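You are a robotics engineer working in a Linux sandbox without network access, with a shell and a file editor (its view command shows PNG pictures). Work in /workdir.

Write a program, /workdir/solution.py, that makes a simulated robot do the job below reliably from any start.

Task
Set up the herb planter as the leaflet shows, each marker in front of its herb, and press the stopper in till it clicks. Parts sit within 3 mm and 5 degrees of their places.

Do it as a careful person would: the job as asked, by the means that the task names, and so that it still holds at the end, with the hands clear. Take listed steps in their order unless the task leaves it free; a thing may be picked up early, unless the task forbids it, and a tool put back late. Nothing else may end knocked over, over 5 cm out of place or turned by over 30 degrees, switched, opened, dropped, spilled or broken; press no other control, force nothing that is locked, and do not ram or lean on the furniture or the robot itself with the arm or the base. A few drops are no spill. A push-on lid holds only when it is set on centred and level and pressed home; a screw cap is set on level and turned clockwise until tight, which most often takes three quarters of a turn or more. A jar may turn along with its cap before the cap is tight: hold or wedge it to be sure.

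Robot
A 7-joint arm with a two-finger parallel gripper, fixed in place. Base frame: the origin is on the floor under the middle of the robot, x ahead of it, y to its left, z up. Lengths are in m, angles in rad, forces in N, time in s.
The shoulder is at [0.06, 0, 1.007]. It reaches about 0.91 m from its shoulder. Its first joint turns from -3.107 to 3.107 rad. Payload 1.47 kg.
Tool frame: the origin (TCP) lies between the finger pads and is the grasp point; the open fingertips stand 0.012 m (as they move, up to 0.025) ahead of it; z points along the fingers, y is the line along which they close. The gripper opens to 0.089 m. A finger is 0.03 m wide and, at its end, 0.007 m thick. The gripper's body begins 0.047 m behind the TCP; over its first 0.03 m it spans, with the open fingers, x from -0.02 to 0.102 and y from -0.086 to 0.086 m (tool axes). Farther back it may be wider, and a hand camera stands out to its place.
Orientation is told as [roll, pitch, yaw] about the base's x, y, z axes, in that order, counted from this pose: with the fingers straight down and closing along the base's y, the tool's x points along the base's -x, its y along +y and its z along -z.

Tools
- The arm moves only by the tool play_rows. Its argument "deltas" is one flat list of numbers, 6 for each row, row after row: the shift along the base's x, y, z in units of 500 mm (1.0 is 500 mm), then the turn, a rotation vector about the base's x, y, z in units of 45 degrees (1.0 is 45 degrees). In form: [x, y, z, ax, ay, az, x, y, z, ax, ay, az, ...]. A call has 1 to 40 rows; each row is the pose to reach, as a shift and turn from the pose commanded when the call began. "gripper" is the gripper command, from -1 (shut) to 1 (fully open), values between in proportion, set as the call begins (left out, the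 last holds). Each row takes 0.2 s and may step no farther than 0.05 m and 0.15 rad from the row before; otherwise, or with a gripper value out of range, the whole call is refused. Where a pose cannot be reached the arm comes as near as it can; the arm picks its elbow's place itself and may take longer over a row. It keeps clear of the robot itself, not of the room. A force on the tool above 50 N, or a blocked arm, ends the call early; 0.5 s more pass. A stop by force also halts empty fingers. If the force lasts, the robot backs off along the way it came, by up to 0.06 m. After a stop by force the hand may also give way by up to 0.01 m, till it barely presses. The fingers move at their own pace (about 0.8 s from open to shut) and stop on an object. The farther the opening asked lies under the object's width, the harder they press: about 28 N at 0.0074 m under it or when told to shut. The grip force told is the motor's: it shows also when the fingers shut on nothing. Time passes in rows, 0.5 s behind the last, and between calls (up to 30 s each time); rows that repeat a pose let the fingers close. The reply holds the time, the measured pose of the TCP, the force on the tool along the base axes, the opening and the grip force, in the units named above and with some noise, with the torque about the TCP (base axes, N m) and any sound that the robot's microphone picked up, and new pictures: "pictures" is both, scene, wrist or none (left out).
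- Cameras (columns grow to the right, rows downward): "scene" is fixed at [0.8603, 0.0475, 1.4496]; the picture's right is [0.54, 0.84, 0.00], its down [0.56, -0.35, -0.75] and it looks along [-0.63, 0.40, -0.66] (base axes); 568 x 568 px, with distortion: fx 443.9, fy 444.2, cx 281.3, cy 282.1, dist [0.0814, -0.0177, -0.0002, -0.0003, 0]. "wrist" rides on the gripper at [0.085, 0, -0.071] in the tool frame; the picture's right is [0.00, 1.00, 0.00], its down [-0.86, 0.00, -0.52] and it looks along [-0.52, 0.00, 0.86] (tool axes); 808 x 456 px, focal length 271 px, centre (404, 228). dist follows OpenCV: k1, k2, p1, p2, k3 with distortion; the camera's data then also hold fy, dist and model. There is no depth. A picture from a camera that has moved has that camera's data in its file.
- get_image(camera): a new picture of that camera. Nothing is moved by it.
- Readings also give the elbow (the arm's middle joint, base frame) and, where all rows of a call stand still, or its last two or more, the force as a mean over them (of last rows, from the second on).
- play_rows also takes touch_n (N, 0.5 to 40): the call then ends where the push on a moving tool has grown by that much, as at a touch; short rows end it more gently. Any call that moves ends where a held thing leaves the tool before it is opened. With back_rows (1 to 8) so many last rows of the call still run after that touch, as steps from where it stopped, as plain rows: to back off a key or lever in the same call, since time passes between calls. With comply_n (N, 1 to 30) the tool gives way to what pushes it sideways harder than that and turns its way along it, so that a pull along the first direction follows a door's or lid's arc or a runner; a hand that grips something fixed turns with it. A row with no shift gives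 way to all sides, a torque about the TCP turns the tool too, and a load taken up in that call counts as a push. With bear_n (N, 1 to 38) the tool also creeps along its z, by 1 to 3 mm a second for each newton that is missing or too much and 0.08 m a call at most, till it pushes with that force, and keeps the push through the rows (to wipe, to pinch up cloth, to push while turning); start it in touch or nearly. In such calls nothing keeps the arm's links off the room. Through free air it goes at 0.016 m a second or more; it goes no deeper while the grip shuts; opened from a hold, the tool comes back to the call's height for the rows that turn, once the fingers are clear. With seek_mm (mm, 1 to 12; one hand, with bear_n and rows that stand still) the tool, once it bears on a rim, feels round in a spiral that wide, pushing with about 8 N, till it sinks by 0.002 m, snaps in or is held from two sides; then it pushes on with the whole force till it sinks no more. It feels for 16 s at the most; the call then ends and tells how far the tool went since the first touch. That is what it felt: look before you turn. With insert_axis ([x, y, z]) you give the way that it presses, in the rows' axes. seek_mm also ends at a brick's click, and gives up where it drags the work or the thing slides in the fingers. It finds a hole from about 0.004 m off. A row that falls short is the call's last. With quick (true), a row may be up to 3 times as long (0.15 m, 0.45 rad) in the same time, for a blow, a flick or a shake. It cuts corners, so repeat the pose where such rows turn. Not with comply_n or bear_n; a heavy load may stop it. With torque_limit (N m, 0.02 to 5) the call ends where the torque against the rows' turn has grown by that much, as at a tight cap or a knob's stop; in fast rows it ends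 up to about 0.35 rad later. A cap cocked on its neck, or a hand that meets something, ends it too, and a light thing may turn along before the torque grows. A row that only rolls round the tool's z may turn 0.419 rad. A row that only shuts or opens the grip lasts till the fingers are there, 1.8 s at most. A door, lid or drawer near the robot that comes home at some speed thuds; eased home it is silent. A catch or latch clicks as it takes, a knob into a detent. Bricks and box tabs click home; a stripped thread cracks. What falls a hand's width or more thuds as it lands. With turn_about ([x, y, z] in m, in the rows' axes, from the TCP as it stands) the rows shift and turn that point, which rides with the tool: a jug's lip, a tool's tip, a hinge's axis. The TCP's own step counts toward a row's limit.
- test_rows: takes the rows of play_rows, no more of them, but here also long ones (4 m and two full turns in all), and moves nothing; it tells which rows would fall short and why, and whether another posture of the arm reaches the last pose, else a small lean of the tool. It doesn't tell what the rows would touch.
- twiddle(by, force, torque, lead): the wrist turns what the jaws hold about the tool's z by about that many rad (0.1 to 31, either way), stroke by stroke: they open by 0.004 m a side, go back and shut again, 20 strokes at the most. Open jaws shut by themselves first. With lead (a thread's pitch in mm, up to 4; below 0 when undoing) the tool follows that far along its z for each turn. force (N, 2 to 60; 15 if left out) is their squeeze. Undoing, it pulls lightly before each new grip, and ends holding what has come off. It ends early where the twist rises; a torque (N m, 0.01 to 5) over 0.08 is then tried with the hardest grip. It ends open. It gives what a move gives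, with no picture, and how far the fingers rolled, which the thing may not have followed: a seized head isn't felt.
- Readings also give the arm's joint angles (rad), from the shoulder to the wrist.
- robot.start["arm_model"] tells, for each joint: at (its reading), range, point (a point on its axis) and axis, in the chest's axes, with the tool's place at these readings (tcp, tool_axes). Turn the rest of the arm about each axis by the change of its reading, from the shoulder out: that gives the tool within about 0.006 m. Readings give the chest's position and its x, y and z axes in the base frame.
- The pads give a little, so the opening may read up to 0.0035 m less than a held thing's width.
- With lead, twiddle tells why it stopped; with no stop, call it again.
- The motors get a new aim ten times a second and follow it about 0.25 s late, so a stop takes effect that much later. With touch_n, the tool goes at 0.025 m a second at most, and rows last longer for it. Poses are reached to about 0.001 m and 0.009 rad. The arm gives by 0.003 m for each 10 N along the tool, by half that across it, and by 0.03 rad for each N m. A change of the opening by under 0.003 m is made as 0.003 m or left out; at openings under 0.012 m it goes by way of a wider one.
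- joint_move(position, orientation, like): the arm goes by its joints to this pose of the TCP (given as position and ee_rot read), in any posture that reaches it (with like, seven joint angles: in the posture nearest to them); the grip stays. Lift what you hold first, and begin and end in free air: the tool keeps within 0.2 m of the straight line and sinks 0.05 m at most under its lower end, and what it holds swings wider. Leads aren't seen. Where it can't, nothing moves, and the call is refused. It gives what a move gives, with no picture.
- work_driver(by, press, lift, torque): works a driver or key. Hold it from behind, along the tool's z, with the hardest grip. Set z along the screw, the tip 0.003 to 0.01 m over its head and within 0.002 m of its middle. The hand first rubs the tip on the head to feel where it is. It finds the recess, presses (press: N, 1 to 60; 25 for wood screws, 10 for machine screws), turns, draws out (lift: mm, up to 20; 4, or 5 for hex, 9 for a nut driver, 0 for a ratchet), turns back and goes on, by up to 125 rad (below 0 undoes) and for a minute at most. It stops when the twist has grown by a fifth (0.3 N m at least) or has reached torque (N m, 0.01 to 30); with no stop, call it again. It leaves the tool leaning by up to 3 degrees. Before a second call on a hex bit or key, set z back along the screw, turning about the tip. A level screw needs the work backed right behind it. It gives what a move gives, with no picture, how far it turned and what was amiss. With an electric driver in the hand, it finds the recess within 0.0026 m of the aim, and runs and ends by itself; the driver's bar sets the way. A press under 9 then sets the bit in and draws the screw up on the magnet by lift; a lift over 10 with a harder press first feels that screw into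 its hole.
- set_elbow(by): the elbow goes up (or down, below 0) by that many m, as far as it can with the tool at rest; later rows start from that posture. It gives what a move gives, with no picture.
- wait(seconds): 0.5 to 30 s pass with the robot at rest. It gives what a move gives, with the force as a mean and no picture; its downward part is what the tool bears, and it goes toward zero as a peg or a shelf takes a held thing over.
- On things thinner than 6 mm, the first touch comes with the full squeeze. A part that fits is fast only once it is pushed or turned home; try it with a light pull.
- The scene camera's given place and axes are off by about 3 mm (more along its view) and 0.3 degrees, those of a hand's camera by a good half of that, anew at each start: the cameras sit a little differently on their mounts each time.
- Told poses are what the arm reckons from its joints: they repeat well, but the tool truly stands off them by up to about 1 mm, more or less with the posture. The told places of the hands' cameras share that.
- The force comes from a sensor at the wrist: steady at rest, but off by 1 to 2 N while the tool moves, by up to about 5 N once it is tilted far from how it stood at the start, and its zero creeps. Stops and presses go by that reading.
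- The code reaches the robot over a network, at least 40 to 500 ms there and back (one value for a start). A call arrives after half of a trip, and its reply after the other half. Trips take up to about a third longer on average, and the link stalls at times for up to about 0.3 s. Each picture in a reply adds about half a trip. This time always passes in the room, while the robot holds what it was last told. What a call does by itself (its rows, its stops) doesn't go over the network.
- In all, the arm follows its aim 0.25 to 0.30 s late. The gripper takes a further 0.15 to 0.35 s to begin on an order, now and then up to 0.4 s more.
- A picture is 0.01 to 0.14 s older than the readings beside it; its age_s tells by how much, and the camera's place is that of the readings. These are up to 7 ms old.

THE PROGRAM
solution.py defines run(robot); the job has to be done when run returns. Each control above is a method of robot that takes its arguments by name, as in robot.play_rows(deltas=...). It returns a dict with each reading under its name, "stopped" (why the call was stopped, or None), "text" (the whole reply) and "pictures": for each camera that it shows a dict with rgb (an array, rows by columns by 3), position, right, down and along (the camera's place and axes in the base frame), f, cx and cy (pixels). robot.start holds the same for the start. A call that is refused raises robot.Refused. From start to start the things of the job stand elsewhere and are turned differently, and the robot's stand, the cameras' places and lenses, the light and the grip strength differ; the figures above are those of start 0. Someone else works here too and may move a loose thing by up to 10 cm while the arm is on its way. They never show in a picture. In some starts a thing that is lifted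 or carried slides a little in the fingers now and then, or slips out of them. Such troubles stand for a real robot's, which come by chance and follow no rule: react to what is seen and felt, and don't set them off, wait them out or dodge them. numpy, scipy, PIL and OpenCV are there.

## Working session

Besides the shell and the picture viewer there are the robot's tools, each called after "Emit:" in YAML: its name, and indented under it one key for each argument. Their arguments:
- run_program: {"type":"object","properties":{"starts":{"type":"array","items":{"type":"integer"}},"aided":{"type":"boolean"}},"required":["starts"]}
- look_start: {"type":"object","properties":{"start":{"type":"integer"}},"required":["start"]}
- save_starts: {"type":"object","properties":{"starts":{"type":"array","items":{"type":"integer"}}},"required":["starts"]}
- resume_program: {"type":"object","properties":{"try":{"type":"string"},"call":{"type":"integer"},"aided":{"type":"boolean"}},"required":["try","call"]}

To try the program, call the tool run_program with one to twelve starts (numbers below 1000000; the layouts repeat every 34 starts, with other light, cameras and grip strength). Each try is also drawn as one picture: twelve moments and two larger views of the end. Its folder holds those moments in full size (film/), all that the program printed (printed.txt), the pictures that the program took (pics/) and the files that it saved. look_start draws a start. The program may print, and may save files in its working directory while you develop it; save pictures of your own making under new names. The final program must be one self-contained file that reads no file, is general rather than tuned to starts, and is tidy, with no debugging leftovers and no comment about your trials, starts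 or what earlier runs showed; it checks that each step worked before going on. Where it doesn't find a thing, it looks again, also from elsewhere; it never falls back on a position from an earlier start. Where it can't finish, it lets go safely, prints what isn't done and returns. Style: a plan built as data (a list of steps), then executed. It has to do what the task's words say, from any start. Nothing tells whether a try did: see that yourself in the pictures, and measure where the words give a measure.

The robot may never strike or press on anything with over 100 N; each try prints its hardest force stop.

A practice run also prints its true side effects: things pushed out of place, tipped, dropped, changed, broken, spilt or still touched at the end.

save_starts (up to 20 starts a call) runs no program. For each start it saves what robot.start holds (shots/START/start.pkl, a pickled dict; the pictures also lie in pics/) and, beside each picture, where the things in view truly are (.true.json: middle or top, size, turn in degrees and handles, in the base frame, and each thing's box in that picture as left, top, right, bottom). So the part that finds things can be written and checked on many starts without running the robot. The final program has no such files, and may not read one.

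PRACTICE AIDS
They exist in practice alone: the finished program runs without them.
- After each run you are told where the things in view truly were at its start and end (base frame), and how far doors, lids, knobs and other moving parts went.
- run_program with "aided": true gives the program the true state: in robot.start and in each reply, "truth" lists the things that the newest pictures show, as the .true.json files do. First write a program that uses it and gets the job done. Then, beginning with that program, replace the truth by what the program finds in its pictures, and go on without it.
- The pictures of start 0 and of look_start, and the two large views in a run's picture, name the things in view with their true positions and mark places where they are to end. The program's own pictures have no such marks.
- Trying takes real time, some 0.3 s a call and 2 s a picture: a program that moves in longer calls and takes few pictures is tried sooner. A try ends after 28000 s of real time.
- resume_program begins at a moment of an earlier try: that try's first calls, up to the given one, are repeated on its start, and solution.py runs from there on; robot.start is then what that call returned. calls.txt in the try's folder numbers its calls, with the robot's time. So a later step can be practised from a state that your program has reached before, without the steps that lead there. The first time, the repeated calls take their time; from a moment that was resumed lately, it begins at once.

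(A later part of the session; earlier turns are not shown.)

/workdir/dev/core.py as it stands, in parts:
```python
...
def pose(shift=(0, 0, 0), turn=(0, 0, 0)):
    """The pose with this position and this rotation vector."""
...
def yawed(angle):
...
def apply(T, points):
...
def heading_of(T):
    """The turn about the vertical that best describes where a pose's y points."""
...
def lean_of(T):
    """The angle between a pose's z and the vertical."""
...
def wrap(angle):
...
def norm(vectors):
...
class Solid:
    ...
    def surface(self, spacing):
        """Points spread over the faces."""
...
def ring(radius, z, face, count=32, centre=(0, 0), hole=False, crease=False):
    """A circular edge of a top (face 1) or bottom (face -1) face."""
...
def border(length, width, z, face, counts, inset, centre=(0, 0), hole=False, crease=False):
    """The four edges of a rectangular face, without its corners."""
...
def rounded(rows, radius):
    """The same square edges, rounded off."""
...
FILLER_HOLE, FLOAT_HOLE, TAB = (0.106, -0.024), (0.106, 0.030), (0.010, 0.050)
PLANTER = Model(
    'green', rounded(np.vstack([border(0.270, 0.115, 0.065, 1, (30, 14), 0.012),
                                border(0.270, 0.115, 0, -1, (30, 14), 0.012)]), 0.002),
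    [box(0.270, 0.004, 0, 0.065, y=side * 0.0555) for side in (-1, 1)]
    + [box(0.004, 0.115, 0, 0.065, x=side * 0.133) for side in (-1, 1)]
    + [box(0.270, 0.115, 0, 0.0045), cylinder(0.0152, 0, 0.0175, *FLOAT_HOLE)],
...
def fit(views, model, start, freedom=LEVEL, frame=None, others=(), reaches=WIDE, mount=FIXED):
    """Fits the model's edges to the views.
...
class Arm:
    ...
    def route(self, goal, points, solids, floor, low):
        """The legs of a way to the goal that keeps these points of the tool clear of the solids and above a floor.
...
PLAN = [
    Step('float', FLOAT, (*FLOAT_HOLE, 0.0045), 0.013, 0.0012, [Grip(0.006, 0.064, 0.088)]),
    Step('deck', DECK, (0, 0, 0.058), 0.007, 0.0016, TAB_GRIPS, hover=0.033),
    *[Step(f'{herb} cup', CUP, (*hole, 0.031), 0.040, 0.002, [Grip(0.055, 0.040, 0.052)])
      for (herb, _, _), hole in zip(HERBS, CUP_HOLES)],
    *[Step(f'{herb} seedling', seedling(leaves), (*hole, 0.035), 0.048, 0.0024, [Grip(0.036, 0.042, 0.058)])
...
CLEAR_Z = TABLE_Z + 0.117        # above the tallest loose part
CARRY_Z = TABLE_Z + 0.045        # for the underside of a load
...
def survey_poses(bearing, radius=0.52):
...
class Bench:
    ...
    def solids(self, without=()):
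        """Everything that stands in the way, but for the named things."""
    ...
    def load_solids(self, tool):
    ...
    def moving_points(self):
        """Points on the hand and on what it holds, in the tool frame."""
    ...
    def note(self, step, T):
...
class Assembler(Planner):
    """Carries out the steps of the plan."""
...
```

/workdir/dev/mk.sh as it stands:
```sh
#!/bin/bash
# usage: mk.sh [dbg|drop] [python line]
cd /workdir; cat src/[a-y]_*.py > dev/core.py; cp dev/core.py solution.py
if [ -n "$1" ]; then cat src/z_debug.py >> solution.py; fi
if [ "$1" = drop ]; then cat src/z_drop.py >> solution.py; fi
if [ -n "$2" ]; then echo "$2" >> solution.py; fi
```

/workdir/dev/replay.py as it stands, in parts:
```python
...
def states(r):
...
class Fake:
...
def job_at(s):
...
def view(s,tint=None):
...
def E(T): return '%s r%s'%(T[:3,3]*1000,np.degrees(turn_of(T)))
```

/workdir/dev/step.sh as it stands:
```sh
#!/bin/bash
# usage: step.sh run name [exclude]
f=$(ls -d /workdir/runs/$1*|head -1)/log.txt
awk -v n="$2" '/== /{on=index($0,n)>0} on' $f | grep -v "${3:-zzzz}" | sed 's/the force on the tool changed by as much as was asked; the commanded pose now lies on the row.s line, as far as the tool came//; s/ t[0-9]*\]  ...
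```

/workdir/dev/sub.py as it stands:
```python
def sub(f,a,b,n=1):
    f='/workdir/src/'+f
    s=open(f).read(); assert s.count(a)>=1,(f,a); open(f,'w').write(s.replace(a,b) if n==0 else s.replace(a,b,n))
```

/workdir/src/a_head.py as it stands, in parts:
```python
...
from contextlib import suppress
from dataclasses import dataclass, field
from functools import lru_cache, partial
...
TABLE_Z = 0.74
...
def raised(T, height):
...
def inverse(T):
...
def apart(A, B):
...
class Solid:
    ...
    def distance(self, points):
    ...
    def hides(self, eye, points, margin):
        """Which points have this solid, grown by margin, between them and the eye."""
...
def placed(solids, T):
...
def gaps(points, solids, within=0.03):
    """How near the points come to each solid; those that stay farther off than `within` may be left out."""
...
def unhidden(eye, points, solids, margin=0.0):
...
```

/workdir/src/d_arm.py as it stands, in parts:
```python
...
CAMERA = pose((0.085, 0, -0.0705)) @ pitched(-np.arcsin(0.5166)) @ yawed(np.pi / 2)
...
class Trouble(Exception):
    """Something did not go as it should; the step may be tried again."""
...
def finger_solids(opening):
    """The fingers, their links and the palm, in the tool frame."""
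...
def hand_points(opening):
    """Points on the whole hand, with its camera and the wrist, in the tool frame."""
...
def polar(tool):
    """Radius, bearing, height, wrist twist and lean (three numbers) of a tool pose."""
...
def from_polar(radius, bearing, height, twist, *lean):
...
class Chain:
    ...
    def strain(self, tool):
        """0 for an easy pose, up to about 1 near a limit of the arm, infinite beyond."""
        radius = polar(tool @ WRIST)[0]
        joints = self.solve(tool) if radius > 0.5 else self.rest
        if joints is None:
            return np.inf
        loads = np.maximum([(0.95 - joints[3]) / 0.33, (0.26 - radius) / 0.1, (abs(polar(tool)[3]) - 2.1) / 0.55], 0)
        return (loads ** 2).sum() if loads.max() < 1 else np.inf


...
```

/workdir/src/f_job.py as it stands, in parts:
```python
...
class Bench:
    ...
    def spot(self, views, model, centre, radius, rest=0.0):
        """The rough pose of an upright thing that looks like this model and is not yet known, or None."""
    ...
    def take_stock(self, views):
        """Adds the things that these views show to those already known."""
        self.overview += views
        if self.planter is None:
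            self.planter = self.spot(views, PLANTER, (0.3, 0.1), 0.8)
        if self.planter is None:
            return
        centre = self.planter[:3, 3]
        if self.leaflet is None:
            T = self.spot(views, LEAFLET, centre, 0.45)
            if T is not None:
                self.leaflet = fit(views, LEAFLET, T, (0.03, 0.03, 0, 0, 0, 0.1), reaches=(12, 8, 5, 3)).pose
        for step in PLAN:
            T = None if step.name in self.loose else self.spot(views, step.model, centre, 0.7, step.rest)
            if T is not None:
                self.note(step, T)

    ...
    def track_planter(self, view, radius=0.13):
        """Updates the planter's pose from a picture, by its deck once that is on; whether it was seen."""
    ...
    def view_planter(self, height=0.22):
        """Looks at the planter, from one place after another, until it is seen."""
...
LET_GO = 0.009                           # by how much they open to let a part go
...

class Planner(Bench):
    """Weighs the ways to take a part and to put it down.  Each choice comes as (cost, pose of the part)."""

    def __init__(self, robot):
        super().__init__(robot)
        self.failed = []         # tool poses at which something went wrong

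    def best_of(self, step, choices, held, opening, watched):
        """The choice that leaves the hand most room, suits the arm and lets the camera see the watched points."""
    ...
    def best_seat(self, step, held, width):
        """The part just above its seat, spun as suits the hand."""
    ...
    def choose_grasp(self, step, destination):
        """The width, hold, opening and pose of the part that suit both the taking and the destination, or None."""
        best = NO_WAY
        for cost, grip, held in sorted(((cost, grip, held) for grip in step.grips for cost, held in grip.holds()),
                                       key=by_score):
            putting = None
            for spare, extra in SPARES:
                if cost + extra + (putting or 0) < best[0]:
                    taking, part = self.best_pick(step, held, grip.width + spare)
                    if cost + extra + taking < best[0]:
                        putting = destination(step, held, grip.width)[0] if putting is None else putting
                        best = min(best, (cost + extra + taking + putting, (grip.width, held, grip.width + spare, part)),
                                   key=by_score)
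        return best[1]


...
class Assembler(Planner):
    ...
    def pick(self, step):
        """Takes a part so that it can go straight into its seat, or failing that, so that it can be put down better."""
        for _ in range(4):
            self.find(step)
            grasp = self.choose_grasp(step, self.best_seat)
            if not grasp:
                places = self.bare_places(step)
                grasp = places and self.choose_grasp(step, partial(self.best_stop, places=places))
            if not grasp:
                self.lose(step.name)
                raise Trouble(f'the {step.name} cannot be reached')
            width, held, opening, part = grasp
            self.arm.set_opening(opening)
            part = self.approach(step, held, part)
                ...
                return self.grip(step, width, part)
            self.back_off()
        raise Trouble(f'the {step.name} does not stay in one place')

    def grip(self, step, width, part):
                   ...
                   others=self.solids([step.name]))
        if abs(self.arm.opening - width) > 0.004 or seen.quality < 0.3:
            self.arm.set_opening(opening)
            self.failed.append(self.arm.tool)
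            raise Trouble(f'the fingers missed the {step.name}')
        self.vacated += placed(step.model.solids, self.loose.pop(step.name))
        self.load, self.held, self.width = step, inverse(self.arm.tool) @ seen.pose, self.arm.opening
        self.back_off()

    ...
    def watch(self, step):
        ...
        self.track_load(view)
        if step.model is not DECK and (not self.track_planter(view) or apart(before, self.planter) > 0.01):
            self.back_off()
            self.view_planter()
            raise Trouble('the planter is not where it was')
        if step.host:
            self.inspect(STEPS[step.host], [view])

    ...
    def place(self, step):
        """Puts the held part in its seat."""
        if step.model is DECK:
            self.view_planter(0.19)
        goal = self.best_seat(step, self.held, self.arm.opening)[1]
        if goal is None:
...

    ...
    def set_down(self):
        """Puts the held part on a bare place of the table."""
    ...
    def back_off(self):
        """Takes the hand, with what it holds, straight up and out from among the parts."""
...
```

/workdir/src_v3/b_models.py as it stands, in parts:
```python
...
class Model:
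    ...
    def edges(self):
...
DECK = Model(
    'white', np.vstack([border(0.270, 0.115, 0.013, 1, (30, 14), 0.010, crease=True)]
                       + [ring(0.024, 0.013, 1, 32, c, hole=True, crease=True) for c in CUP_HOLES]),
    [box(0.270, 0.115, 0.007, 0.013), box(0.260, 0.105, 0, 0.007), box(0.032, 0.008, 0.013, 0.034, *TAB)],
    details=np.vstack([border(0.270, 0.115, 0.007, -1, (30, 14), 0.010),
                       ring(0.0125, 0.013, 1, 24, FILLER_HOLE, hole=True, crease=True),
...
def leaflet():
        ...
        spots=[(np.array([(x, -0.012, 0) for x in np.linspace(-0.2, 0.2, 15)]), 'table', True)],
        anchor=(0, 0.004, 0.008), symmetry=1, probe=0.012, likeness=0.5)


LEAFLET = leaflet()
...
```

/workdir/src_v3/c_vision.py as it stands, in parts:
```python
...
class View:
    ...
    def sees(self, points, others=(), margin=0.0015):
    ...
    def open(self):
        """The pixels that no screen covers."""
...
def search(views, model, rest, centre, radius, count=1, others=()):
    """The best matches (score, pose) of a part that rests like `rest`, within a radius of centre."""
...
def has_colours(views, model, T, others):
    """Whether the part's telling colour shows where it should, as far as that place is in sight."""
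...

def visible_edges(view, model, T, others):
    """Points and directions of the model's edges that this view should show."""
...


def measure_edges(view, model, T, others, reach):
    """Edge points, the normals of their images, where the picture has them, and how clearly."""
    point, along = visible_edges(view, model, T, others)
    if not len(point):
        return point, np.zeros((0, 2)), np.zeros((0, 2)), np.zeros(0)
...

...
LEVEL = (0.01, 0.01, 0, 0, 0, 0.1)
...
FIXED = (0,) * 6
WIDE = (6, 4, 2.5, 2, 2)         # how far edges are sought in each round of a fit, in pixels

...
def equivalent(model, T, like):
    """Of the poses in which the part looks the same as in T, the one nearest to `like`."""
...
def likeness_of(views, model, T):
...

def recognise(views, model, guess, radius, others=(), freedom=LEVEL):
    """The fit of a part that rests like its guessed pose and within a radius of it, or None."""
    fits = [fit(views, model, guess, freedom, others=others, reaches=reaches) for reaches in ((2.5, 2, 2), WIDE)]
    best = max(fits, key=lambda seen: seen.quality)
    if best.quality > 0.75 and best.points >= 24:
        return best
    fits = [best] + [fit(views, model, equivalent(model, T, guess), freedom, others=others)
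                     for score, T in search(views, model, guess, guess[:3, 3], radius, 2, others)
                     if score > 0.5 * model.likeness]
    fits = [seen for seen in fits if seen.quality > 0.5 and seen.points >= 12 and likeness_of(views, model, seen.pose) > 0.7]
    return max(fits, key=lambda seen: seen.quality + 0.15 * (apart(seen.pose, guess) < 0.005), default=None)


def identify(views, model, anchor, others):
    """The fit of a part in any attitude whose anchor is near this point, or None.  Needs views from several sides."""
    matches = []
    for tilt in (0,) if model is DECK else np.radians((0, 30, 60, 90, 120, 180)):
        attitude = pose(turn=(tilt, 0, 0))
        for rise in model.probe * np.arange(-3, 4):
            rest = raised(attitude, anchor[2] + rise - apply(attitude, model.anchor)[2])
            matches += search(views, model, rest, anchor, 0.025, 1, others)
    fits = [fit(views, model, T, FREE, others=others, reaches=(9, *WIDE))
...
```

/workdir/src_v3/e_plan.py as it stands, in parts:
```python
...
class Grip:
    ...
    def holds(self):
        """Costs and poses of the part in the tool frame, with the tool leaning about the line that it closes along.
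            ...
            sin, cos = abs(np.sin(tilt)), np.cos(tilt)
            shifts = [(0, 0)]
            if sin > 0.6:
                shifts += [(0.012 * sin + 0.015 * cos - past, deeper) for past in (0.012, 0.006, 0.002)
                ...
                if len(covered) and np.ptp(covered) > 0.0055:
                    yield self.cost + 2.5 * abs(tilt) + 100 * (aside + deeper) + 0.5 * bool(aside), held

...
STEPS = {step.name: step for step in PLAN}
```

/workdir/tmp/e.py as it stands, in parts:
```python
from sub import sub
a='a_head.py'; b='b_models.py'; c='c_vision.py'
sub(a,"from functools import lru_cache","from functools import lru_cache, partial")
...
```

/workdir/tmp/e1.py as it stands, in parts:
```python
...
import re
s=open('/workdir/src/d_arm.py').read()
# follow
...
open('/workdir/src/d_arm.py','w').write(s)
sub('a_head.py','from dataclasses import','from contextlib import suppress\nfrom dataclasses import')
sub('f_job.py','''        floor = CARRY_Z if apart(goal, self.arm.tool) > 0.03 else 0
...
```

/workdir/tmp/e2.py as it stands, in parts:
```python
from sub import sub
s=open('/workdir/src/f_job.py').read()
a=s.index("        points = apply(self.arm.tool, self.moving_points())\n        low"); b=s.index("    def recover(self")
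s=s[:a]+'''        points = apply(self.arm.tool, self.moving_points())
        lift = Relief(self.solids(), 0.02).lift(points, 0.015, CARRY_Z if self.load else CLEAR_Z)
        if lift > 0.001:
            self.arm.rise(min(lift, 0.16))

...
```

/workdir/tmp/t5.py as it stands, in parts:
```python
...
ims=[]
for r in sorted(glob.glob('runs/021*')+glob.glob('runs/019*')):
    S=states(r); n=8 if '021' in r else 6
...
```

```bash
cd /workdir && W=190 dev/step.sh 021_start166 "thyme seedling" "search\|fit \|set_opening\|travel" | sed -n 4,40p; W=170 dev/step.sh 021_start138 "rosemary seedling" "set_opening\|travel" | awk '/p(49|50)\]/' | head -14; W=170 dev/step.sh 021_start166 "float" "set_opening\|travel\|search" | grep "fit planter" | head -8
```

```text
[c266 p89] truly slid golden thyme seedling [ 8.5 0.4 -44.4] tilt 1 w 0.0335
[c267 p89] truly slid golden thyme seedling [10. -9.7 -2.9] tilt 29 w 0.0281
[c269 p90] truly slid golden thyme seedling [ 15.2 -61.1 -32.7] tilt 24 w 0.0108
[c269 p90] stop: stopped in row 4: the held thing left the tool [] F [-0.3, 0.5, -1.7] w 0.0108 [633.1 294.9 888.9] h-75.4 l0.4
[c269 p90] TROUBLE a move was stopped: stopped in row 4: the held thing left the tool ['move', 'follow', 'check']
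[c270 p90] truly slid golden thyme seedling [-8.7 2.1 -1.4] tilt 32 w 0.0
[c272 p90] == thyme seedling
[c273 p91] inspect ('thyme seedling', False, 1, '[-0. 0. 0.] r[ 0. 0. -0.]') 0.0s
[c276 p92] inspect ('thyme seedling', False, 2, '[-0. 0. 0.] r[ 0. 0. -0.]') 0.1s
[c279 p93] inspect ('thyme seedling', False, 3, '[-0. 0. 0.] r[ 0. 0. -0.]') 0.1s
[c281 p94] inspect ('thyme seedling', False, 4, '[-0. 0. 0.] r[ 0. 0. -0.]') 0.1s
[c281 p94] TROUBLE the thyme seedling is not in its seat ['run', 'persist', 'complete']
[c282 p94] == thyme seedling
[c296 p100] pick_out ('thyme seedling', True, '[557.9 228.7 748.6] h138.0 l32.1') 62.9s
[c296 p100] choose_grasp ('thyme seedling', 0.036, 0.056, '[564.7 261.5 811.3] h-139.3 l18.2', [0.57, 0.48, 0.81, -0.23, 0.31, 0.05, 0.01], '[ 6.3 0. 70.7] r[ -0. -150. -0.]') 9.9s
[c312 p107] pick_out ('thyme seedling', True, '[558.1 228.7 748.3] h167.5 l32.1') 55.8s
[c312 p107] choose_grasp ('thyme seedling', 0.036, 0.056, '[565.8 260.7 811.3] h-129.9 l13.1', [0.57, 0.48, 0.81, -0.4, 0.23, 0.01, 0.0], '[ 6.3 0. 70.7] r[ -0. -150. -0.]') 9.4s
[c328 p114] pick_out ('thyme seedling', True, '[558.2 228.5 748.6] h169.2 l32.3') 54.0s
[c328 p114] choose_grasp ('thyme seedling', 0.036, 0.056, '[557.3 257.5 814.5] h-142.3 l25.0', [0.56, 0.48, 0.81, -0.18, 0.34, 0.27, 0.05], '[15.6 0. 70.3] r[ -0. -138. -0.]') 7.9s
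[c333 p115] lower ('78.5', 4, '[556.3 257.3 814.6] h-142.2 l24.6', [-0.7, 0.9, -2.4]) 4.0s
[c336 p116] TROUBLE the fingers missed the thyme seedling ['complete', 'pick', 'grip']
[c338 p116] == thyme seedling
[c338 p116] choose_grasp ('thyme seedling', 0.036, 0.056, '[559.4 244.9 814.4] h-115.5 l11.1', [0.56, 0.46, 0.81, -0.67, 0.08, 0.18, 0.01], '[21.6 0. 64.3] r[ -0. -138. -0.]') 12.1s
[c343 p117] lower ('70.3', 4, '[559.8 244.8 814. ] h-115.4 l10.9', [-0.5, 0.6, -1.1]) 2.9s
[c346 p118] TROUBLE the fingers missed the thyme seedling ['complete', 'pick', 'grip']
[c348 p118] == thyme seedling
[c348 p118] choose_grasp ('thyme seedling', 0.036, 0.056, '[548.6 256.2 809.8] h-157.2 l33.0', [0.55, 0.48, 0.81, 0.09, 0.44, 0.37, 0.08], '[21.6 0. 64.3] r[ -0. -138. -0.]') 18.9s
[c353 p119] lower ('86.0', 4, '[548.1 256. 809.7] h-156.7 l32.9', [-1.3, 0.6, -2.6]) 4.1s
[c356 p120] TROUBLE the fingers missed the thyme seedling ['complete', 'pick', 'grip']
[c358 p120] == thyme seedling
[c358 p120] choose_grasp ('thyme seedling', 0.036, 0.056, '[559.4 245. 814.4] h65.2 l11.1', [0.56, 0.46, 0.81, 2.46, -0.08, -0.18, 0.01], '[-21.6 0. 64.3] r[ 0. 138. 0.]') 9.0s
[c364 p121] lower ('70.2', 4, '[559.9 242.7 814. ] h64.1 l10.8', [-0.3, 0.7, -1.2]) 2.4s
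[c368 p122] truly slid golden thyme seedling [ 1.9 1.6 -0.7] tilt 20 w 0.0356
[c369 p122] truly slid golden thyme seedling [2.2 1.1 0.3] tilt 4 w 0.0356
[c371 p123] SLID thyme seedling [-3.8 -0.1 -0.2] r[-0. 3.7 -0. ]
[c372 p123] truly slid golden thyme seedling [0.1 0.1 1.3] tilt 1 w 0.0356
[c373 p124] line_up [-0.4 -0.4 52.3] r[ 0. -0.1 -0.1] 3.4s
[c140 p49] fit rosemary seedling 1 q0.94 n34 [425.8 557. 827.2] h-74.6 l0.2 d [ 0. -0. 0.] r[-0. -0. -0.] TRUE d[ 0.3 0.8 -0.2] yaw -66.0 tilt 0
[c140 p49] fit deck 1 q0.75 n56 [463.1 468.9 798.1] h-59.9 d [0.1 0.1 0.1] r[-0. 0. -0.] TRUE d[ 0.9 1.1 -0.1] yaw -60.0 tilt 0
[c140 p49] fit deck 1 q0.75 n56 [463.1 469. 798.1] h-59.9 d [0.1 0.1 0.1] r[-0. 0. -0.] TRUE d[ 0.9 1. -0.1] yaw -60.0 tilt 0
[c140 p49] search deck 1 ['0.33 [506.1 709.4 798. ] h75.1 l0.0', '0.27 [526.7 659.8 798. ] h-25.7 l0.0'] 0.7s
[c140 p49] fit deck 1 q0.11 n128 [507.6 706.1 798. ] h74.1 d [-2.8 -2.3 0. ] r[-0. -0. -1.] TRUE d[ -43.6 -236.1 -0. ] yaw -60.0 tilt 0
[c141 p49] truly slid rosemary seedling [-0.2 -0.6 -4. ] tilt 0 w 0.0351
[c142 p49] truly slid rosemary seedling [ 0.1 -0.2 -2.8] tilt 0 w 0.0351
[c143 p50] fit deck 1 q1.00 n147 [463. 468.8 798.1] h-59.9 d [ 0.1 -0.1 0.1] r[ 0. -0. -0.] TRUE d[ 1. 1.2 -0.1] yaw -60.0 tilt 0
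[c143 p50] fit deck 1 q1.00 n147 [463. 468.8 798.1] h-59.9 d [ 0.1 -0.1 0.1] r[ 0. -0. -0.] TRUE d[ 1. 1.2 -0.1] yaw -60.0 tilt 0
[c143 p50] TROUBLE the planter is not where it was ['insert', 'line_up', 'watch']
[c144 p50] == rosemary seedling
[c52 p22] fit planter 1 q0.71 n47 [671.9 271.4 740. ] h134.8 d [-0.7 0.5 0. ] r[ 0. 0. -0.2] TRUE d[ 1.1 0.6 -0.5] yaw 135.0 tilt 0
[c52 p22] fit planter 1 q0.69 n45 [675.5 267.8 740. ] h134.8 d [-5.7 0.6 0. ] r[ 0. 0. -0.2] TRUE d[-2.5 4.2 -0.5] yaw 135.0 tilt 0
[c52 p22] fit planter 1 q0.69 n45 [675.5 267.8 740. ] h134.8 d [0.8 2.6 0. ] r[ 0. 0. -3.8] TRUE d[-2.5 4.2 -0.5] yaw 135.0 tilt 0
[c52 p22] fit planter 1 q0.57 n59 [637. 306.5 740. ] h134.7 d [0.1 2.5 0. ] r[ 0. 0. -2.] TRUE d[ 36. -34.5 -0.5] yaw 135.0 tilt 0
[c54 p23] fit planter 1 q0.49 n31 [672.3 271.2 740. ] h134.9 d [-0.4 -0.2 0. ] r[0. 0. 0.1] TRUE d[ 0.7 0.8 -0.5] yaw 135.0 tilt 0
[c54 p23] fit planter 1 q0.48 n30 [674.8 268.7 740. ] h134.9 d [-3.9 -0.2 0. ] r[0. 0. 0.1] TRUE d[-1.8 3.3 -0.5] yaw 135.0 tilt 0
[c54 p23] fit planter 1 q0.20 n38 [576.9 371.5 740. ] h133.1 d [-0.1 2.8 0. ] r[0. 0. 1.9] TRUE d[ 96.1 -99.5 -0.5] yaw 135.0 tilt 0
[c54 p23] fit planter 1 q0.42 n43 [636.1 307.6 740. ] h135.0 d [-0. 4. 0.] r[0. 0. 0.2] TRUE d[ 36.9 -35.6 -0.5] yaw 135.0 tilt 0
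```

```bash
cd /workdir && W=190 dev/step.sh 021_start166 "thyme seedling" "search\|travel" | awk '/p(100|101|115|116|117|118|120|122)\]/' | grep -v choose | tail -n 26; cat > tmp/t3.py <<'EOF'
from replay import *
S=states('021_start166')
ims=[]
for k in (99,101,115,116):
    im=cv2.imread(S[k]['file']); ims.append(im[60:400,154:654])
cv2.imwrite('tmp/a.png',np.vstack([np.hstack(ims[i:i+2]) for i in (0,2)]))
EOF
dev/py tmp/t3.py
```

```text
[c333 p115] lower ('78.5', 4, '[556.3 257.3 814.6] h-142.2 l24.6', [-0.7, 0.9, -2.4]) 4.0s
[c334 p115] set_opening (0, 0.0359) 4.6s
[c335 p116] fit thyme seedling 1 q0.00 n0 [557.5 228.4 748.6] h-142.3 l32.3 d [-0. 0. 0.] r[-0. 0. 0.] TRUE d[1.1 0.7 0.2] yaw -171.0 tilt 32
[c336 p116] set_opening (0.0559, 0.0556) 2.9s
[c336 p116] TROUBLE the fingers missed the thyme seedling ['complete', 'pick', 'grip']
[c338 p116] == thyme seedling
[c339 p116] set_opening (0.055999999999999994, 0.0556) 9.8s
[c341 p117] fit thyme seedling 1 q1.00 n17 [557.8 228.4 748.6] h-115.6 l32.3 d [-0.1 0.3 0.1] r[-0. -0. -0.] TRUE d[0.7 0.7 0.2] yaw -171.0 tilt 32
[c341 p117] fit thyme seedling 1 q1.00 n17 [557.8 228.4 748.6] h-115.6 l32.3 d [-0.1 0.3 0.1] r[-0. -0. -0.1] TRUE d[0.7 0.7 0.2] yaw -171.0 tilt 32
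[c341 p117] fit thyme seedling 1 q1.00 n17 [557.8 228.4 748.6] h-115.5 l32.3 d [-1.4 0.1 0.8] r[0. 0. 0.] TRUE d[0.8 0.7 0.2] yaw -171.0 tilt 32
[c341 p117] fit thyme seedling 1 q0.20 n26 [588.6 237.5 748.6] h-104.3 l32.3 d [-0.7 1.3 -0.5] r[0.1 0.2 0.3] TRUE d[-2.8 -2.3 0.2] yaw -171.0 tilt 32
[c343 p117] lower ('70.3', 4, '[559.8 244.8 814. ] h-115.4 l10.9', [-0.5, 0.6, -1.1]) 2.9s
[c344 p117] set_opening (0, 0.0359) 1.9s
[c345 p118] fit thyme seedling 1 q0.00 n0 [557.8 228.4 748.6] h-115.6 l32.3 d [-0. 0. 0.] r[ 0. -0. 0.] TRUE d[ 0.7 0.7 -0.8] yaw -171.0 tilt 33
[c346 p118] set_opening (0.0556, 0.0556) 1.8s
[c346 p118] TROUBLE the fingers missed the thyme seedling ['complete', 'pick', 'grip']
[c348 p118] == thyme seedling
[c349 p118] set_opening (0.055999999999999994, 0.0556) 12.5s
[c355 p120] fit thyme seedling 1 q0.00 n0 [557.7 228.5 748.6] h-156.4 l32.3 d [0. 0. 0.] r[-0. 0. -0.] TRUE d[-0.8 -2.5 -1.8] yaw -177.0 tilt 37
[c356 p120] set_opening (0.0556, 0.0551) 3.7s
[c356 p120] TROUBLE the fingers missed the thyme seedling ['complete', 'pick', 'grip']
[c358 p120] == thyme seedling
[c359 p120] set_opening (0.055999999999999994, 0.0551) 5.9s
[c366 p122] fit thyme seedling 1 q0.62 n48 [556.9 224.3 748.7] h64.1 l32.3 d [-1.5 -0.5 -0.9] r[ 0. 0. -0.] TRUE d[ 1.5 0.8 -0.8] yaw -173.0 tilt 35
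[c368 p122] truly slid golden thyme seedling [ 1.9 1.6 -0.7] tilt 20 w 0.0356
[c369 p122] truly slid golden thyme seedling [2.2 1.1 0.3] tilt 4 w 0.0356
```

View /workdir/tmp/a.png

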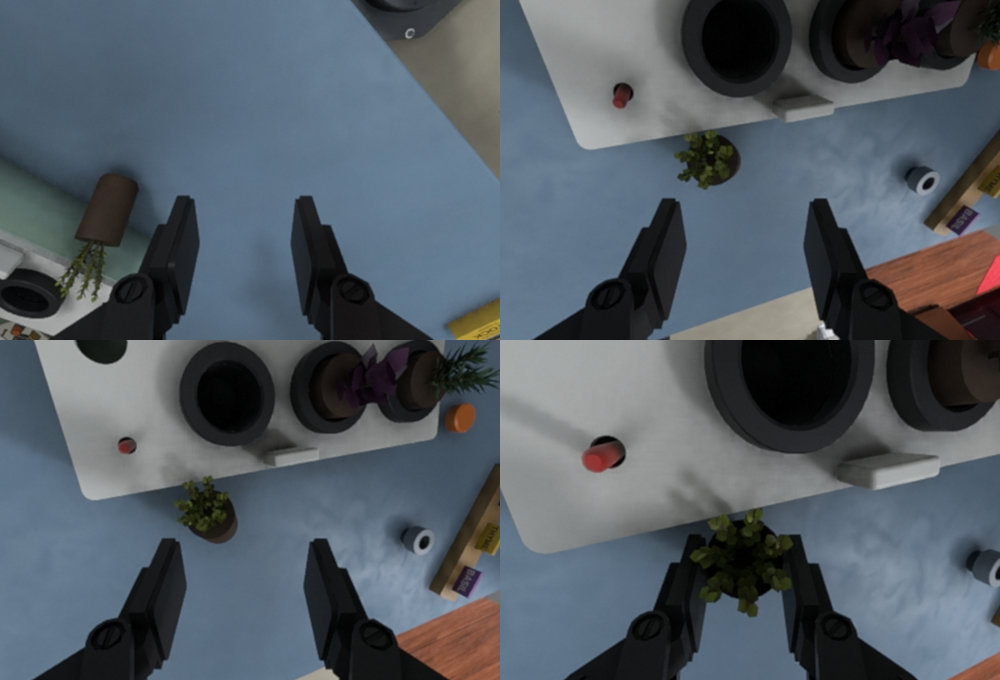

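```bash
cd /workdir && cat > tmp/t6.py <<'EOF'
from replay import *
import dataclasses
inner=rounded(border(0.262,0.107,0.065,1,(30,14),0.012,hole=True),0.002)
sock=np.vstack([ring(0.0150,0.0175,1,24,FLOAT_HOLE,crease=True),ring(0.0122,0.0175,1,24,FLOAT_HOLE,hole=True,crease=True)])
M={'A':PLANTER,'B':dataclasses.replace(PLANTER,details=inner),'B.3':dataclasses.replace(PLANTER,details=inner,shading=0.3),'C.3':dataclasses.replace(PLANTER,details=np.vstack([inner,sock]),shading=0.3)}
res={k:[] for k in M}
for r in sorted(glob.glob('runs/016*')+glob.glob('runs/019*')+glob.glob('runs/02[01]*')):
    S=states(r); ks=[k for k in range(2,min(len(S),40)) if S[k]['load']=='float']
    if not ks: continue
    ref=S[ks[0]-2]['planter']; row=[]
    for k in [ks[0]-4]+ks[1:3]:
        s=S[k]; v=view(s); j=job_at(s); oth=j.solids(['planter'])+j.load_solids(j.arm.tool)
        for n,m in M.items():
            es=[]
            for d in ((0,0),(0.003,0.001),(-0.003,-0.001)):
                f=fit([v],m,ref@pose((*d,0)),others=oth)
                es.append((norm(apply(f.pose,(*FLOAT_HOLE,0))-apply(ref,(*FLOAT_HOLE,0)))*1000,f.quality))
            es=np.array(es); res[n].append((es[:,0].max(),es[:,1].mean(),k in ks))
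    print(r[5:],' | '.join(n+' '+' '.join('%.1f/%.2f'%x[:2] for x in res[n][-3:]) for n in M))
for n in M:
    a=np.array(res[n]); print(n,a[a[:,2]>0].mean(0),(a[:,0]>1.5).mean(),a[a[:,2]==0].mean(0))
EOF
dev/py tmp/t6.py
```

```text
016_start100 A 0.0/0.85 5.2/0.74 5.3/0.83 | B 0.0/0.85 2.7/0.64 2.9/0.67 | B.3 0.0/0.77 2.7/0.79 2.9/0.71 | C.3 0.1/0.71 1.6/0.80 2.9/0.71
016_start101 A 5.3/0.83 0.1/1.00 1.0/0.91 | B 2.9/0.67 0.1/1.00 1.1/0.69 | B.3 2.9/0.71 0.1/0.98 1.1/0.79 | C.3 2.9/0.71 0.3/0.93 1.1/0.80
016_start102 A 1.0/0.91 0.0/0.80 0.7/0.92 | B 1.1/0.69 0.0/0.80 0.9/0.70 | B.3 1.1/0.79 0.2/0.75 0.9/0.77 | C.3 1.1/0.80 0.1/0.68 0.9/0.77
016_start103 A 0.7/0.92 0.1/0.89 4.1/0.70 | B 0.9/0.70 0.2/0.71 0.9/0.70 | B.3 0.9/0.77 0.2/0.75 3.1/0.76 | C.3 0.9/0.77 0.9/0.53 3.1/0.75
016_start104 A 0.0/0.86 1.5/0.64 1.3/0.80 | B 0.0/0.86 3.1/0.51 1.3/0.69 | B.3 0.1/0.77 3.1/0.60 3.0/0.64 | C.3 0.5/0.65 3.2/0.57 3.0/0.62
016_start105 A 1.3/0.80 0.0/0.98 0.4/0.94 | B 1.3/0.69 0.0/0.98 0.3/0.80 | B.3 3.0/0.64 0.1/0.99 0.3/0.90 | C.3 3.0/0.62 0.4/0.80 0.3/0.90
019_start102 A 0.4/0.94 0.1/0.80 0.6/0.92 | B 0.3/0.80 0.1/0.80 0.7/0.67 | B.3 0.3/0.90 0.1/0.74 0.7/0.75 | C.3 0.3/0.90 0.1/0.66 2.1/0.67
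019_start105 A 0.0/0.99 1.1/0.88 0.6/0.97 | B 0.0/0.99 1.1/0.83 0.6/0.82 | B.3 0.0/1.00 1.1/0.94 0.6/0.86 | C.3 0.2/0.89 1.1/0.93 0.6/0.87
019_start106 A 0.0/0.78 0.7/0.93 0.6/0.92 | B 0.0/0.78 0.7/0.77 0.7/0.75 | B.3 0.1/0.76 0.6/0.93 0.7/0.88 | C.3 0.0/0.68 0.6/0.93 0.7/0.88
019_start107 A 0.1/0.77 0.9/0.70 0.5/0.74 | B 0.1/0.77 0.8/0.64 0.5/0.59 | B.3 0.3/0.86 0.8/0.84 3.1/0.75 | C.3 0.5/0.78 0.8/0.82 0.5/0.82
019_start108 A 0.5/0.74 0.0/0.96 0.2/0.80 | B 0.5/0.59 0.0/0.96 0.6/0.77 | B.3 3.1/0.75 0.0/0.98 0.7/0.74 | C.3 0.5/0.82 0.2/0.91 0.6/0.77
019_start110 A 0.2/0.80 0.1/0.91 4.2/0.58 | B 0.6/0.77 0.1/0.91 2.8/0.55 | B.3 0.7/0.74 0.1/0.94 0.8/0.88 | C.3 0.6/0.77 0.1/0.80 0.8/0.85
020_start111 A 1.4/0.73 1.5/0.90 2.5/0.76 | B 2.0/0.49 1.5/0.90 2.5/0.76 | B.3 2.0/0.68 5.5/0.89 2.4/0.85 | C.3 2.0/0.68 5.5/0.88 2.4/0.84
020_start112 A 2.5/0.76 0.1/0.97 1.1/0.87 | B 2.5/0.76 0.1/0.97 1.4/0.72 | B.3 2.4/0.85 0.2/0.99 1.7/0.86 | C.3 2.4/0.84 0.1/0.80 1.3/0.81
020_start113 A 1.1/0.87 0.0/0.82 0.2/0.92 | B 1.4/0.72 0.0/0.82 0.2/0.74 | B.3 1.7/0.86 0.1/0.75 0.2/0.73 | C.3 1.3/0.81 2.1/0.62 0.2/0.75
020_start114 A 0.1/0.76 4.8/0.75 0.2/0.83 | B 0.1/0.76 0.3/0.80 0.2/0.73 | B.3 0.1/0.66 0.3/0.98 2.4/0.89 | C.3 0.1/0.62 0.3/0.96 2.4/0.87
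021_start138 A 0.0/0.85 0.4/0.89 0.4/0.95 | B 0.0/0.85 0.9/0.69 0.4/0.84 | B.3 0.1/0.77 0.4/0.77 0.4/0.93 | C.3 0.1/0.69 0.4/0.76 0.4/0.90
021_start142 A 0.4/0.95 0.0/0.81 0.3/0.98 | B 0.4/0.84 0.0/0.81 0.5/0.94 | B.3 0.4/0.93 0.0/0.73 0.5/0.98 | C.3 0.4/0.90 0.1/0.73 0.5/0.98
021_start144 A 0.3/0.98 0.0/0.87 2.4/0.49 | B 0.5/0.94 0.0/0.87 2.2/0.48 | B.3 0.5/0.98 0.0/0.79 2.2/0.70 | C.3 0.5/0.98 0.1/0.66 2.1/0.68
021_start152 A 0.0/0.97 5.6/0.60 5.6/0.63 | B 0.0/0.97 1.6/0.54 0.9/0.61 | B.3 0.1/0.84 1.6/0.67 0.9/0.77 | C.3 0.2/0.77 1.6/0.66 0.9/0.76
021_start162 A 5.6/0.63 0.0/0.93 2.7/0.78 | B 0.9/0.61 0.0/0.93 3.0/0.58 | B.3 0.9/0.77 0.0/0.90 2.8/0.67 | C.3 0.9/0.76 0.1/0.78 2.7/0.66
021_start166 A 0.0/0.95 4.7/0.50 0.3/0.97 | B 0.4/0.65 1.4/0.49 0.3/0.97 | B.3 0.5/0.79 2.1/0.50 0.4/0.99 | C.3 0.4/0.70 2.0/0.48 0.2/0.78
A [1.93 0.8  1.  ] 0.24074074074074073 [0.11 0.87 0.  ]
B [1.22 0.71 1.  ] 0.18518518518518517 [0.16 0.84 0.  ]
B.3 [1.56 0.8  1.  ] 0.2777777777777778 [0.2  0.83 0.  ]
C.3 [1.46 0.79 1.  ] 0.2777777777777778 [0.4  0.73 0.  ]
```

```bash
cd /workdir && cat > tmp/e3.py <<'EOF'
from sub import sub
s=open('/workdir/src/c_vision.py').read()
a=s.index("def recognise("); b=s.index("def identify(")
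s=s[:a]+'''def recognise(views, model, guess, radius, others=(), freedom=LEVEL):
    """The fit of a part that rests like its guessed pose and within a radius of it, or None."""
    def in_place(seen):
        return apart(seen.pose, guess) < 0.0025

    def merit(seen):
        return seen.quality + 0.12 * in_place(seen)

    best = max((fit(views, model, guess, freedom, others=others, reaches=r) for r in ((2.5, 2, 2), WIDE)), key=merit)
    if best.quality > 0.75 and best.points >= 24:
        return best
    if best.points < FEW_POINTS and has_colours(views, model, guess, others):
        return replace(best, pose=guess)
    fits = [best] + [fit(views, model, equivalent(model, T, guess), freedom, others=others)
                     for score, T in search(views, model, guess, guess[:3, 3], radius, 2, others)
                     if score > 0.5 * model.likeness]
    return max((seen for seen in fits if seen.quality > 0.5 and seen.points >= FEW_POINTS
                and (in_place(seen) or likeness_of(views, model, seen.pose) > 0.7)), key=merit, default=None)


'''+s[b:]
a=s.index("def visible_edges("); b=s.index("def measure_edges(")
s=s[:a]+'''def facing_edges(eye, model, T):
    """Points and directions of the edges that a part shows to this eye."""
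    rows = model.edges
    point = apply(T, rows[:, :3])
    along, first, second = (rows[:, k:k + 3] @ T[:3, :3].T for k in (3, 6, 9))
    front = [((eye - point) * n).sum(1) > 0 for n in (first, second)]
    shown = (front[0] ^ front[1]) | (front[0] & front[1] & (rows[:, 12] > 0))
    for solid in placed(model.solids, T):
        shown[shown] = ~solid.hides(eye, point[shown], 0.001) | (solid.distance(point[shown]) < 0.001)
    return point[shown], along[shown]


'''+s[b:]
s=s.replace('''    point, along = visible_edges(view, model, T, others)
''','''    point, along = facing_edges(view.eye, model, T)
    seen = view.sees(point, others)
    point, along = point[seen], along[seen]
''')
s=s.replace("WIDE = (6, 4, 2.5, 2, 2)   ","FEW_POINTS = 12                  # with fewer in sight, a fit tells little\nWIDE = (6, 4, 2.5, 2, 2)   ")
open('/workdir/src/c_vision.py','w').write(s)
sub('a_head.py','dataclass, field','dataclass, field, replace')
sub('b_models.py','probe=0.012, likeness=0.5','probe=0.012, likeness=0.35')
sub('f_job.py',"T = self.spot(views, LEAFLET, centre, 0.45)","radius, bearing = polar(self.planter)[:2]\n            T = self.spot(views, LEAFLET, from_polar(radius + 0.22, bearing, TABLE_Z, 0)[:3, 3], 0.28)")
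sub('f_job.py',"or seen.quality < 0.3:","or (seen.quality < 0.3 and seen.points >= FEW_POINTS):")
sub('f_job.py','''        if step.model is not DECK and (not self.track_planter(view) or apart(before, self.planter) > 0.01):
            self.back_off()
            self.view_planter()
            raise Trouble('the planter is not where it was')
        if step.host:
''','''        seen = step.model is not DECK and self.track_planter(view)
        if apart(before, self.planter) > 0.01 or ('deck' in self.fitted and not seen):
            self.failed.append(self.arm.tool)
            self.back_off()
            self.view_planter()
            raise Trouble('the planter is not where it was')
        if 'deck' not in self.fitted:        # from this close, too little of the bare planter shows for a fine fit
            self.planter = before
        if step.host:
''')
sub('f_job.py','''        if step.model is DECK:
            self.view_planter(0.19)
        goal''','''        if 'deck' not in self.fitted:
            self.view_planter(0.19)
        goal''')
sub('f_job.py','''        self.back_off()
        self.set_down()
        raise Trouble(f'the {step.name} does not go in')''','''        self.failed.append(self.arm.tool)
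        self.back_off()
        self.set_down()
        raise Trouble(f'the {step.name} does not go in')''')
sub('d_arm.py',"(abs(polar(tool)[3]) - 2.1) / 0.55]","(abs(polar(tool)[3]) - 2.1) / 0.85]")
sub('e_plan.py','''            shifts = [(0, 0)]
''','''            shifts = [(0, 0)] + [(-0.009, -0.009 * sin / cos)] * (0.3 < sin < 0.8)
''')
sub('e_plan.py',"100 * (aside + deeper)","100 * (abs(aside) + max(deeper, 0))")
sub('f_job.py','''        for cost, grip, held in sorted(((cost, grip, held) for grip in step.grips for cost, held in grip.holds()),
                                       key=by_score):
''','''        holds = [(cost + blindness(step.model, held, grip.width), grip, held)
                 for grip in step.grips for cost, held in grip.holds()]
        for cost, grip, held in sorted(holds, key=by_score):
''')
sub('f_job.py','''class Planner(Bench):''','''def blindness(model, held, opening):
    """A cost for a hold in which the camera sees few of the part's edges."""
    eye = CAMERA[:3, 3]
    count = unhidden(eye, facing_edges(eye, model, held)[0], finger_solids(opening), 0.0015).sum()
    return 3 * max(1 - count / (2 * FEW_POINTS), 0)


class Planner(Bench):''')
EOF
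dev/py tmp/e3.py; dev/mk.sh dbg; cat > tmp/t7.py <<'EOF'
from replay import *
for n in ('float','deck','basil cup','basil seedling','basil marker','filler neck','stopper'):
    st=STEPS[n]
    for g in st.grips[:2 if 'marker' in n else 1]:
        print(n,[ '%d:%.1f'%(round(np.degrees(np.arctan2(h[0,2],-h[2,2]))),blindness(st.model,h,g.width)) for c,h in g.holds() if blindness(st.model,h,g.width)>0.5], len(list(g.holds())))
S=states('021_start166'); j=job_at(S[125]); j.leaflet=pose((0.779,0.348,TABLE_Z),(0,0,np.radians(-37)))
for n in ('rosemary marker','basil marker','thyme marker','filler neck','stopper'):
    st=STEPS[n]; g=j.choose_grasp(st,j.best_seat)
    if g is None: print(n,None); continue
    c,seat=j.best_seat(st,g[1],g[0]); tool=seat@inverse(g[1])
    print(n,g[0],g[2],E(inverse(g[1])),np.round(polar(g[3]@inverse(g[1])),2),'%.1f'%c,np.round(polar(tool),2),'room %.1f'%(1000*gaps(apply(tool,hand_points(round(g[0]+LET_GO,3))),j.solids([n])).min()))
    j.fitted[n]=inverse(j.planter)@raised(seat,-0.002); j.loose.pop(n)
EOF
dev/py tmp/t7.py
```

```text
Traceback (most recent call last):
  File "/workdir/tmp/t7.py", line 5, in <module>
    print(n,[ '%d:%.1f'%(round(np.degrees(np.arctan2(h[0,2],-h[2,2]))),blindness(st.model,h,g.width)) for c,h in g.holds() if blindness(st.model,h,g.width)>0.5], len(list(g.holds())))
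                                                                                                                 ~~~~~~~^^
  File "/workdir/dev/core.py", line 969, in holds
    shifts = [(0, 0)] + [(-0.009, -0.009 * sin / cos)] * (0.3 < sin < 0.8)
                        ~~~~~~~~~~~~~~~~~~~~~~~~~~~~~~~^~~~~~~~~~~~~~~~~~~
TypeError: can't multiply sequence by non-int of type 'numpy.bool'
```

```bash
cd /workdir && cat > tmp/e4.py <<'EOF'
from sub import sub
sub('e_plan.py','''            shifts = [(0, 0)] + [(-0.009, -0.009 * sin / cos)] * (0.3 < sin < 0.8)
''','''            shifts = [(0, 0)]
            if 0.3 < sin < 0.8:
                shifts += [(-0.009, -0.009 * sin / cos)]
''')
EOF
dev/py tmp/e4.py; dev/mk.sh dbg; dev/py tmp/t7.py
```

```text
float ['18:1.5', '24:1.2', '24:2.2', '30:2.2', '30:2.2', '36:2.2', '36:2.2', '42:2.9', '42:2.5', '42:2.5', '42:2.8', '42:2.5', '42:2.5', '48:2.8', '48:1.2', '48:2.5', '48:2.5', '48:2.5', '48:2.5', '90:2.5', '90:2.5', '90:2.5', '90:2.5', '90:2.5', '90:2.5', '90:2.5'] 59
deck [] 49
basil cup [] 39
basil seedling ['30:1.1', '30:0.6', '36:3.0', '42:3.0', '42:3.0', '42:3.0', '42:3.0', '48:3.0', '48:3.0', '48:3.0'] 47
basil marker [] 55
basil marker ['-48:0.9', '-48:1.1', '-42:0.8', '-42:1.0', '-18:0.6', '18:0.6', '18:1.9', '24:0.9', '24:1.9', '30:1.9', '30:1.9', '36:2.2', '42:2.2', '42:1.7', '42:1.5', '42:1.2', '48:2.2', '48:2.0', '48:1.7', '48:1.2', '90:1.9', '90:1.9', '90:1.9', '90:1.9', '90:1.9', '90:1.9', '90:1.6'] 49
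filler neck [] 39
stopper [] 19
rosemary marker 0.04 0.06 [-0.   -2.92 51.62] r[ 110.4  -110.4    29.58] [ 0.75 -0.11  0.8   1.13 -0.    0.52  0.  ] 5.3 [ 0.75  0.32  0.85 -0.46 -0.    0.52 -0.  ] room 3.1
basil marker 0.04 0.06 [ 0.    1.27 43.6 ] r[ 124.19 -124.19    6.51] [ 0.62 -0.17  0.79  0.94  0.    0.1  -0.  ] 2.9 [ 0.72  0.4   0.84 -0.38 -0.    0.1  -0.  ] room 7.1
thyme marker 0.04 0.06 [-0.   -0.   42.16] r[-127.28  127.28    0.  ] [ 0.68 -0.14  0.79  1.23  0.   -0.    0.  ] 2.6 [ 0.69  0.5   0.84 -0.28 -0.    0.   -0.  ] room 7.1
filler neck 0.034 0.054000000000000006 [-0.    0.   36.72] r[  0. 180.   0.] [ 0.61  0.    0.78  2.1   0.   -0.    0.  ] 3.4 [ 0.66  0.58  0.84 -1.77  0.    0.    0.  ] room 4.8
stopper 0.032 0.052000000000000005 [ 9.59  0.   35.81] r[  -0. -132.   -0.] [ 0.75  0.08  0.78  0.08  0.    0.84 -0.  ] 2.4 [ 0.66  0.6   0.86  1.38 -0.    0.84 -0.  ] room 5.7
```

```bash
cd /workdir && cat > tmp/e5.py <<'EOF'
from sub import sub
sub('e_plan.py','''                shifts += [(-0.009, -0.009 * sin / cos)]
''','''                shifts += [(-0.009, 0), (-0.009, -0.009 * sin / cos)]
''')
EOF
dev/py tmp/e5.py; dev/mk.sh dbg; cat > dev/lay.py <<'EOF'
from replay import *
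import json
TN={'water level float':'float','planter deck':'deck','purple basil seedling':'basil seedling','golden thyme seedling':'thyme seedling','filler stopper':'stopper','green herb planter':'planter'}
def layout(n):
    th=[]
    for f in glob.glob('/workdir/shots/%d/pics/*.true.json'%n):
        for t in json.load(open(f))['things']:
            if not any(t['name']==u['name'] and t['centre']==u['centre'] for u in th): th.append(t)
    L={}; cups=iter(('rosemary cup','basil cup','thyme cup'))
    for t in th:
        k=next(cups) if t['name']=='planting cup' else TN.get(t['name'],t['name'])
        if k in STEPS or k in('planter','leaflet'):
            T=pose((*t['centre'][:2],TABLE_Z+(0.004 if 'marker' in k else 0)),(0,0,np.radians(t['yaw'])))
            L[k]=T@pose((0,-0.095,0)) if k=='leaflet' else T
    if 'leaflet' not in L and 'planter' in L:
        r,b=polar(L['planter'])[:2]; L['leaflet']=pose(from_polar(r+0.13,b,TABLE_Z,0)[:3,3],(0,0,b-np.pi/2))
    return L
def job_of(L):
    j=Assembler(Fake()); j.planter=L['planter']; j.leaflet=L['leaflet']
    for k,T in L.items():
        if k in STEPS: j.note(STEPS[k],T)
    return j
if __name__=='__main__':
    R={}
    for n in range(34):
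        L=layout(n); r,b=polar(L['planter'])[:2]
        for k,T in L.items(): R.setdefault(k.split()[-1],[]).append(polar(T)[0])
        R.setdefault('yaw',[]).append(np.degrees(wrap(heading_of(L['planter'])-b+np.pi/2))); R.setdefault('n',[]).append(len(L))
    for k,v in R.items(): v=np.sort(v); print(k,len(v),v[:3],np.median(v).round(2),v[-6:]) if k not in('yaw','n') else print(k,v.round().astype(int))
EOF
dev/py dev/lay.py
```

```text
planter 34 [0.43 0.44 0.45] 0.56 [0.62 0.62 0.62 0.62 0.64 0.67]
float 34 [0.2  0.24 0.26] 0.45 [0.51 0.51 0.55 0.61 0.66 0.7 ]
deck 34 [0.26 0.28 0.29] 0.38 [0.43 0.43 0.44 0.44 0.46 0.47]
cup 102 [0.31 0.35 0.35] 0.61 [0.81 0.82 0.83 0.83 0.84 0.84]
seedling 102 [0.26 0.33 0.35] 0.59 [0.72 0.72 0.72 0.79 0.8  0.82]
marker 102 [0.3  0.36 0.37] 0.53 [0.73 0.75 0.75 0.77 0.78 0.79]
neck 34 [0.38 0.38 0.42] 0.62 [0.66 0.67 0.69 0.69 0.7  0.71]
stopper 34 [0.32 0.43 0.47] 0.6 [0.7  0.7  0.71 0.73 0.76 0.8 ]
leaflet 34 [0.56 0.57 0.58] 0.69 [0.75 0.75 0.75 0.75 0.77 0.8 ]
yaw [-159  -48  -27  -24  -21  -19  -19  -18  -14  -13  -11  -11  -10  -10   -7   -7   -4   -4   -1   -1    0    3    4    5    8   10   11   11   14   14   16   29   50  169]
n [15 15 15 15 15 15 15 15 15 15 15 15 15 15 15 15 15 15 15 15 15 15 15 15 15 15 15 15 15 15 15 15 15 15]
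```

```bash
cd /workdir && cat > dev/feas.py <<'EOF'
from lay import *
import time
def synth(seed):
    rng=np.random.default_rng(seed); L0=layout(seed%34)
    for _ in range(300):
        M=pose((*rng.uniform(-0.05,0.05,2),0)); L={k:M@T for k,T in L0.items()}
        u=rng.random(); L['planter']=L['planter']@yawed(rng.uniform(-.3,.3)+(np.pi if u<0.3 else rng.uniform(-3,3) if u<0.5 else 0))
        L['deck']=L['deck']@yawed(np.pi*(rng.random()<0.2))
        if max(polar(T)[0] for k,T in L.items() if k!='leaflet')>0.85 or polar(L['planter'])[0]>0.68 or min(polar(T)[0] for T in L.values())<0.2: continue
        j=job_of(L); pts=np.vstack([s.surface(0.01) for s in placed(PLANTER.solids,L['planter'])])
        if gaps(pts,j.solids(['planter'])).min()>0.012: return L
    return L0
def check(seed,verbose=False):
    j=job_of(synth(seed)); t=time.time(); out=[]
    j.arm.tool=survey_poses(polar(j.planter)[1])[2]
    for st in PLAN:
        g=j.choose_grasp(st,j.best_seat)
        if g is None:
            out.append('%s NONE r%.2f>%.2f'%(st.name,polar(j.loose[st.name])[0],polar(j.planter@pose(st.seat))[0])); seat=j.planter@pose(st.seat)
        else:
            w,held,op,part=g; c,seat=j.best_seat(st,held,w); tool=part@inverse(held)
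            try:
                j.arm.opening=op; j.arm.route(raised(tool,CLEAR_Z-apply(tool,hand_points(round(op,3)))[:,2].min()),j.moving_points(),j.solids(),CLEAR_Z,False)
                T=j.loose.pop(st.name); j.arm.tool=raised(tool,0.045); j.arm.opening=w; j.load,j.held=st,held
                goal=raised(seat,CLEAR_Z-seat[2,3])@inverse(held); j.arm.route(goal,j.moving_points(),j.solids(),CARRY_Z,True)
            except Trouble: out.append('%s NOWAY %s'%(st.name,bool(j.load)))
            j.arm.tool=raised(seat,CLEAR_Z-seat[2,3])@inverse(held); j.load=None
            room=gaps(apply(seat@inverse(held),hand_points(round(w+LET_GO,3))),j.solids([st.name])).min()
            lean=np.degrees(np.pi-lean_of(held))
            if room<0.002 or lean>31: out.append('%s lean%.0f room%.1f'%(st.name,lean,room*1000))
        j.loose.pop(st.name,None); j.fitted[st.name]=pose(st.seat)@yawed(heading_of(inverse(j.planter)@seat))
    print(seed,'r%.2f yaw%.0f'%(polar(j.planter)[0],np.degrees(wrap(heading_of(j.planter)-polar(j.planter)[1]+np.pi/2))),'%.0fs'%(time.time()-t),'; '.join(out),flush=True)
if __name__=='__main__':
    for s in eval(sys.argv[1]): check(s)
EOF
(dev/py dev/feas.py "range(0,102,2)" > tmp/f0.txt 2>&1 &) ; dev/py dev/feas.py "range(1,102,2)" > tmp/f1.txt 2>&1; sleep 20; cat tmp/f0.txt tmp/f1.txt | grep -v "s $" | sort -n | cut -c1-220
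```

```text
Still running in the background as job /tmp/bash_jobs.1000/431e14d1cbfc (pid 5576).
```

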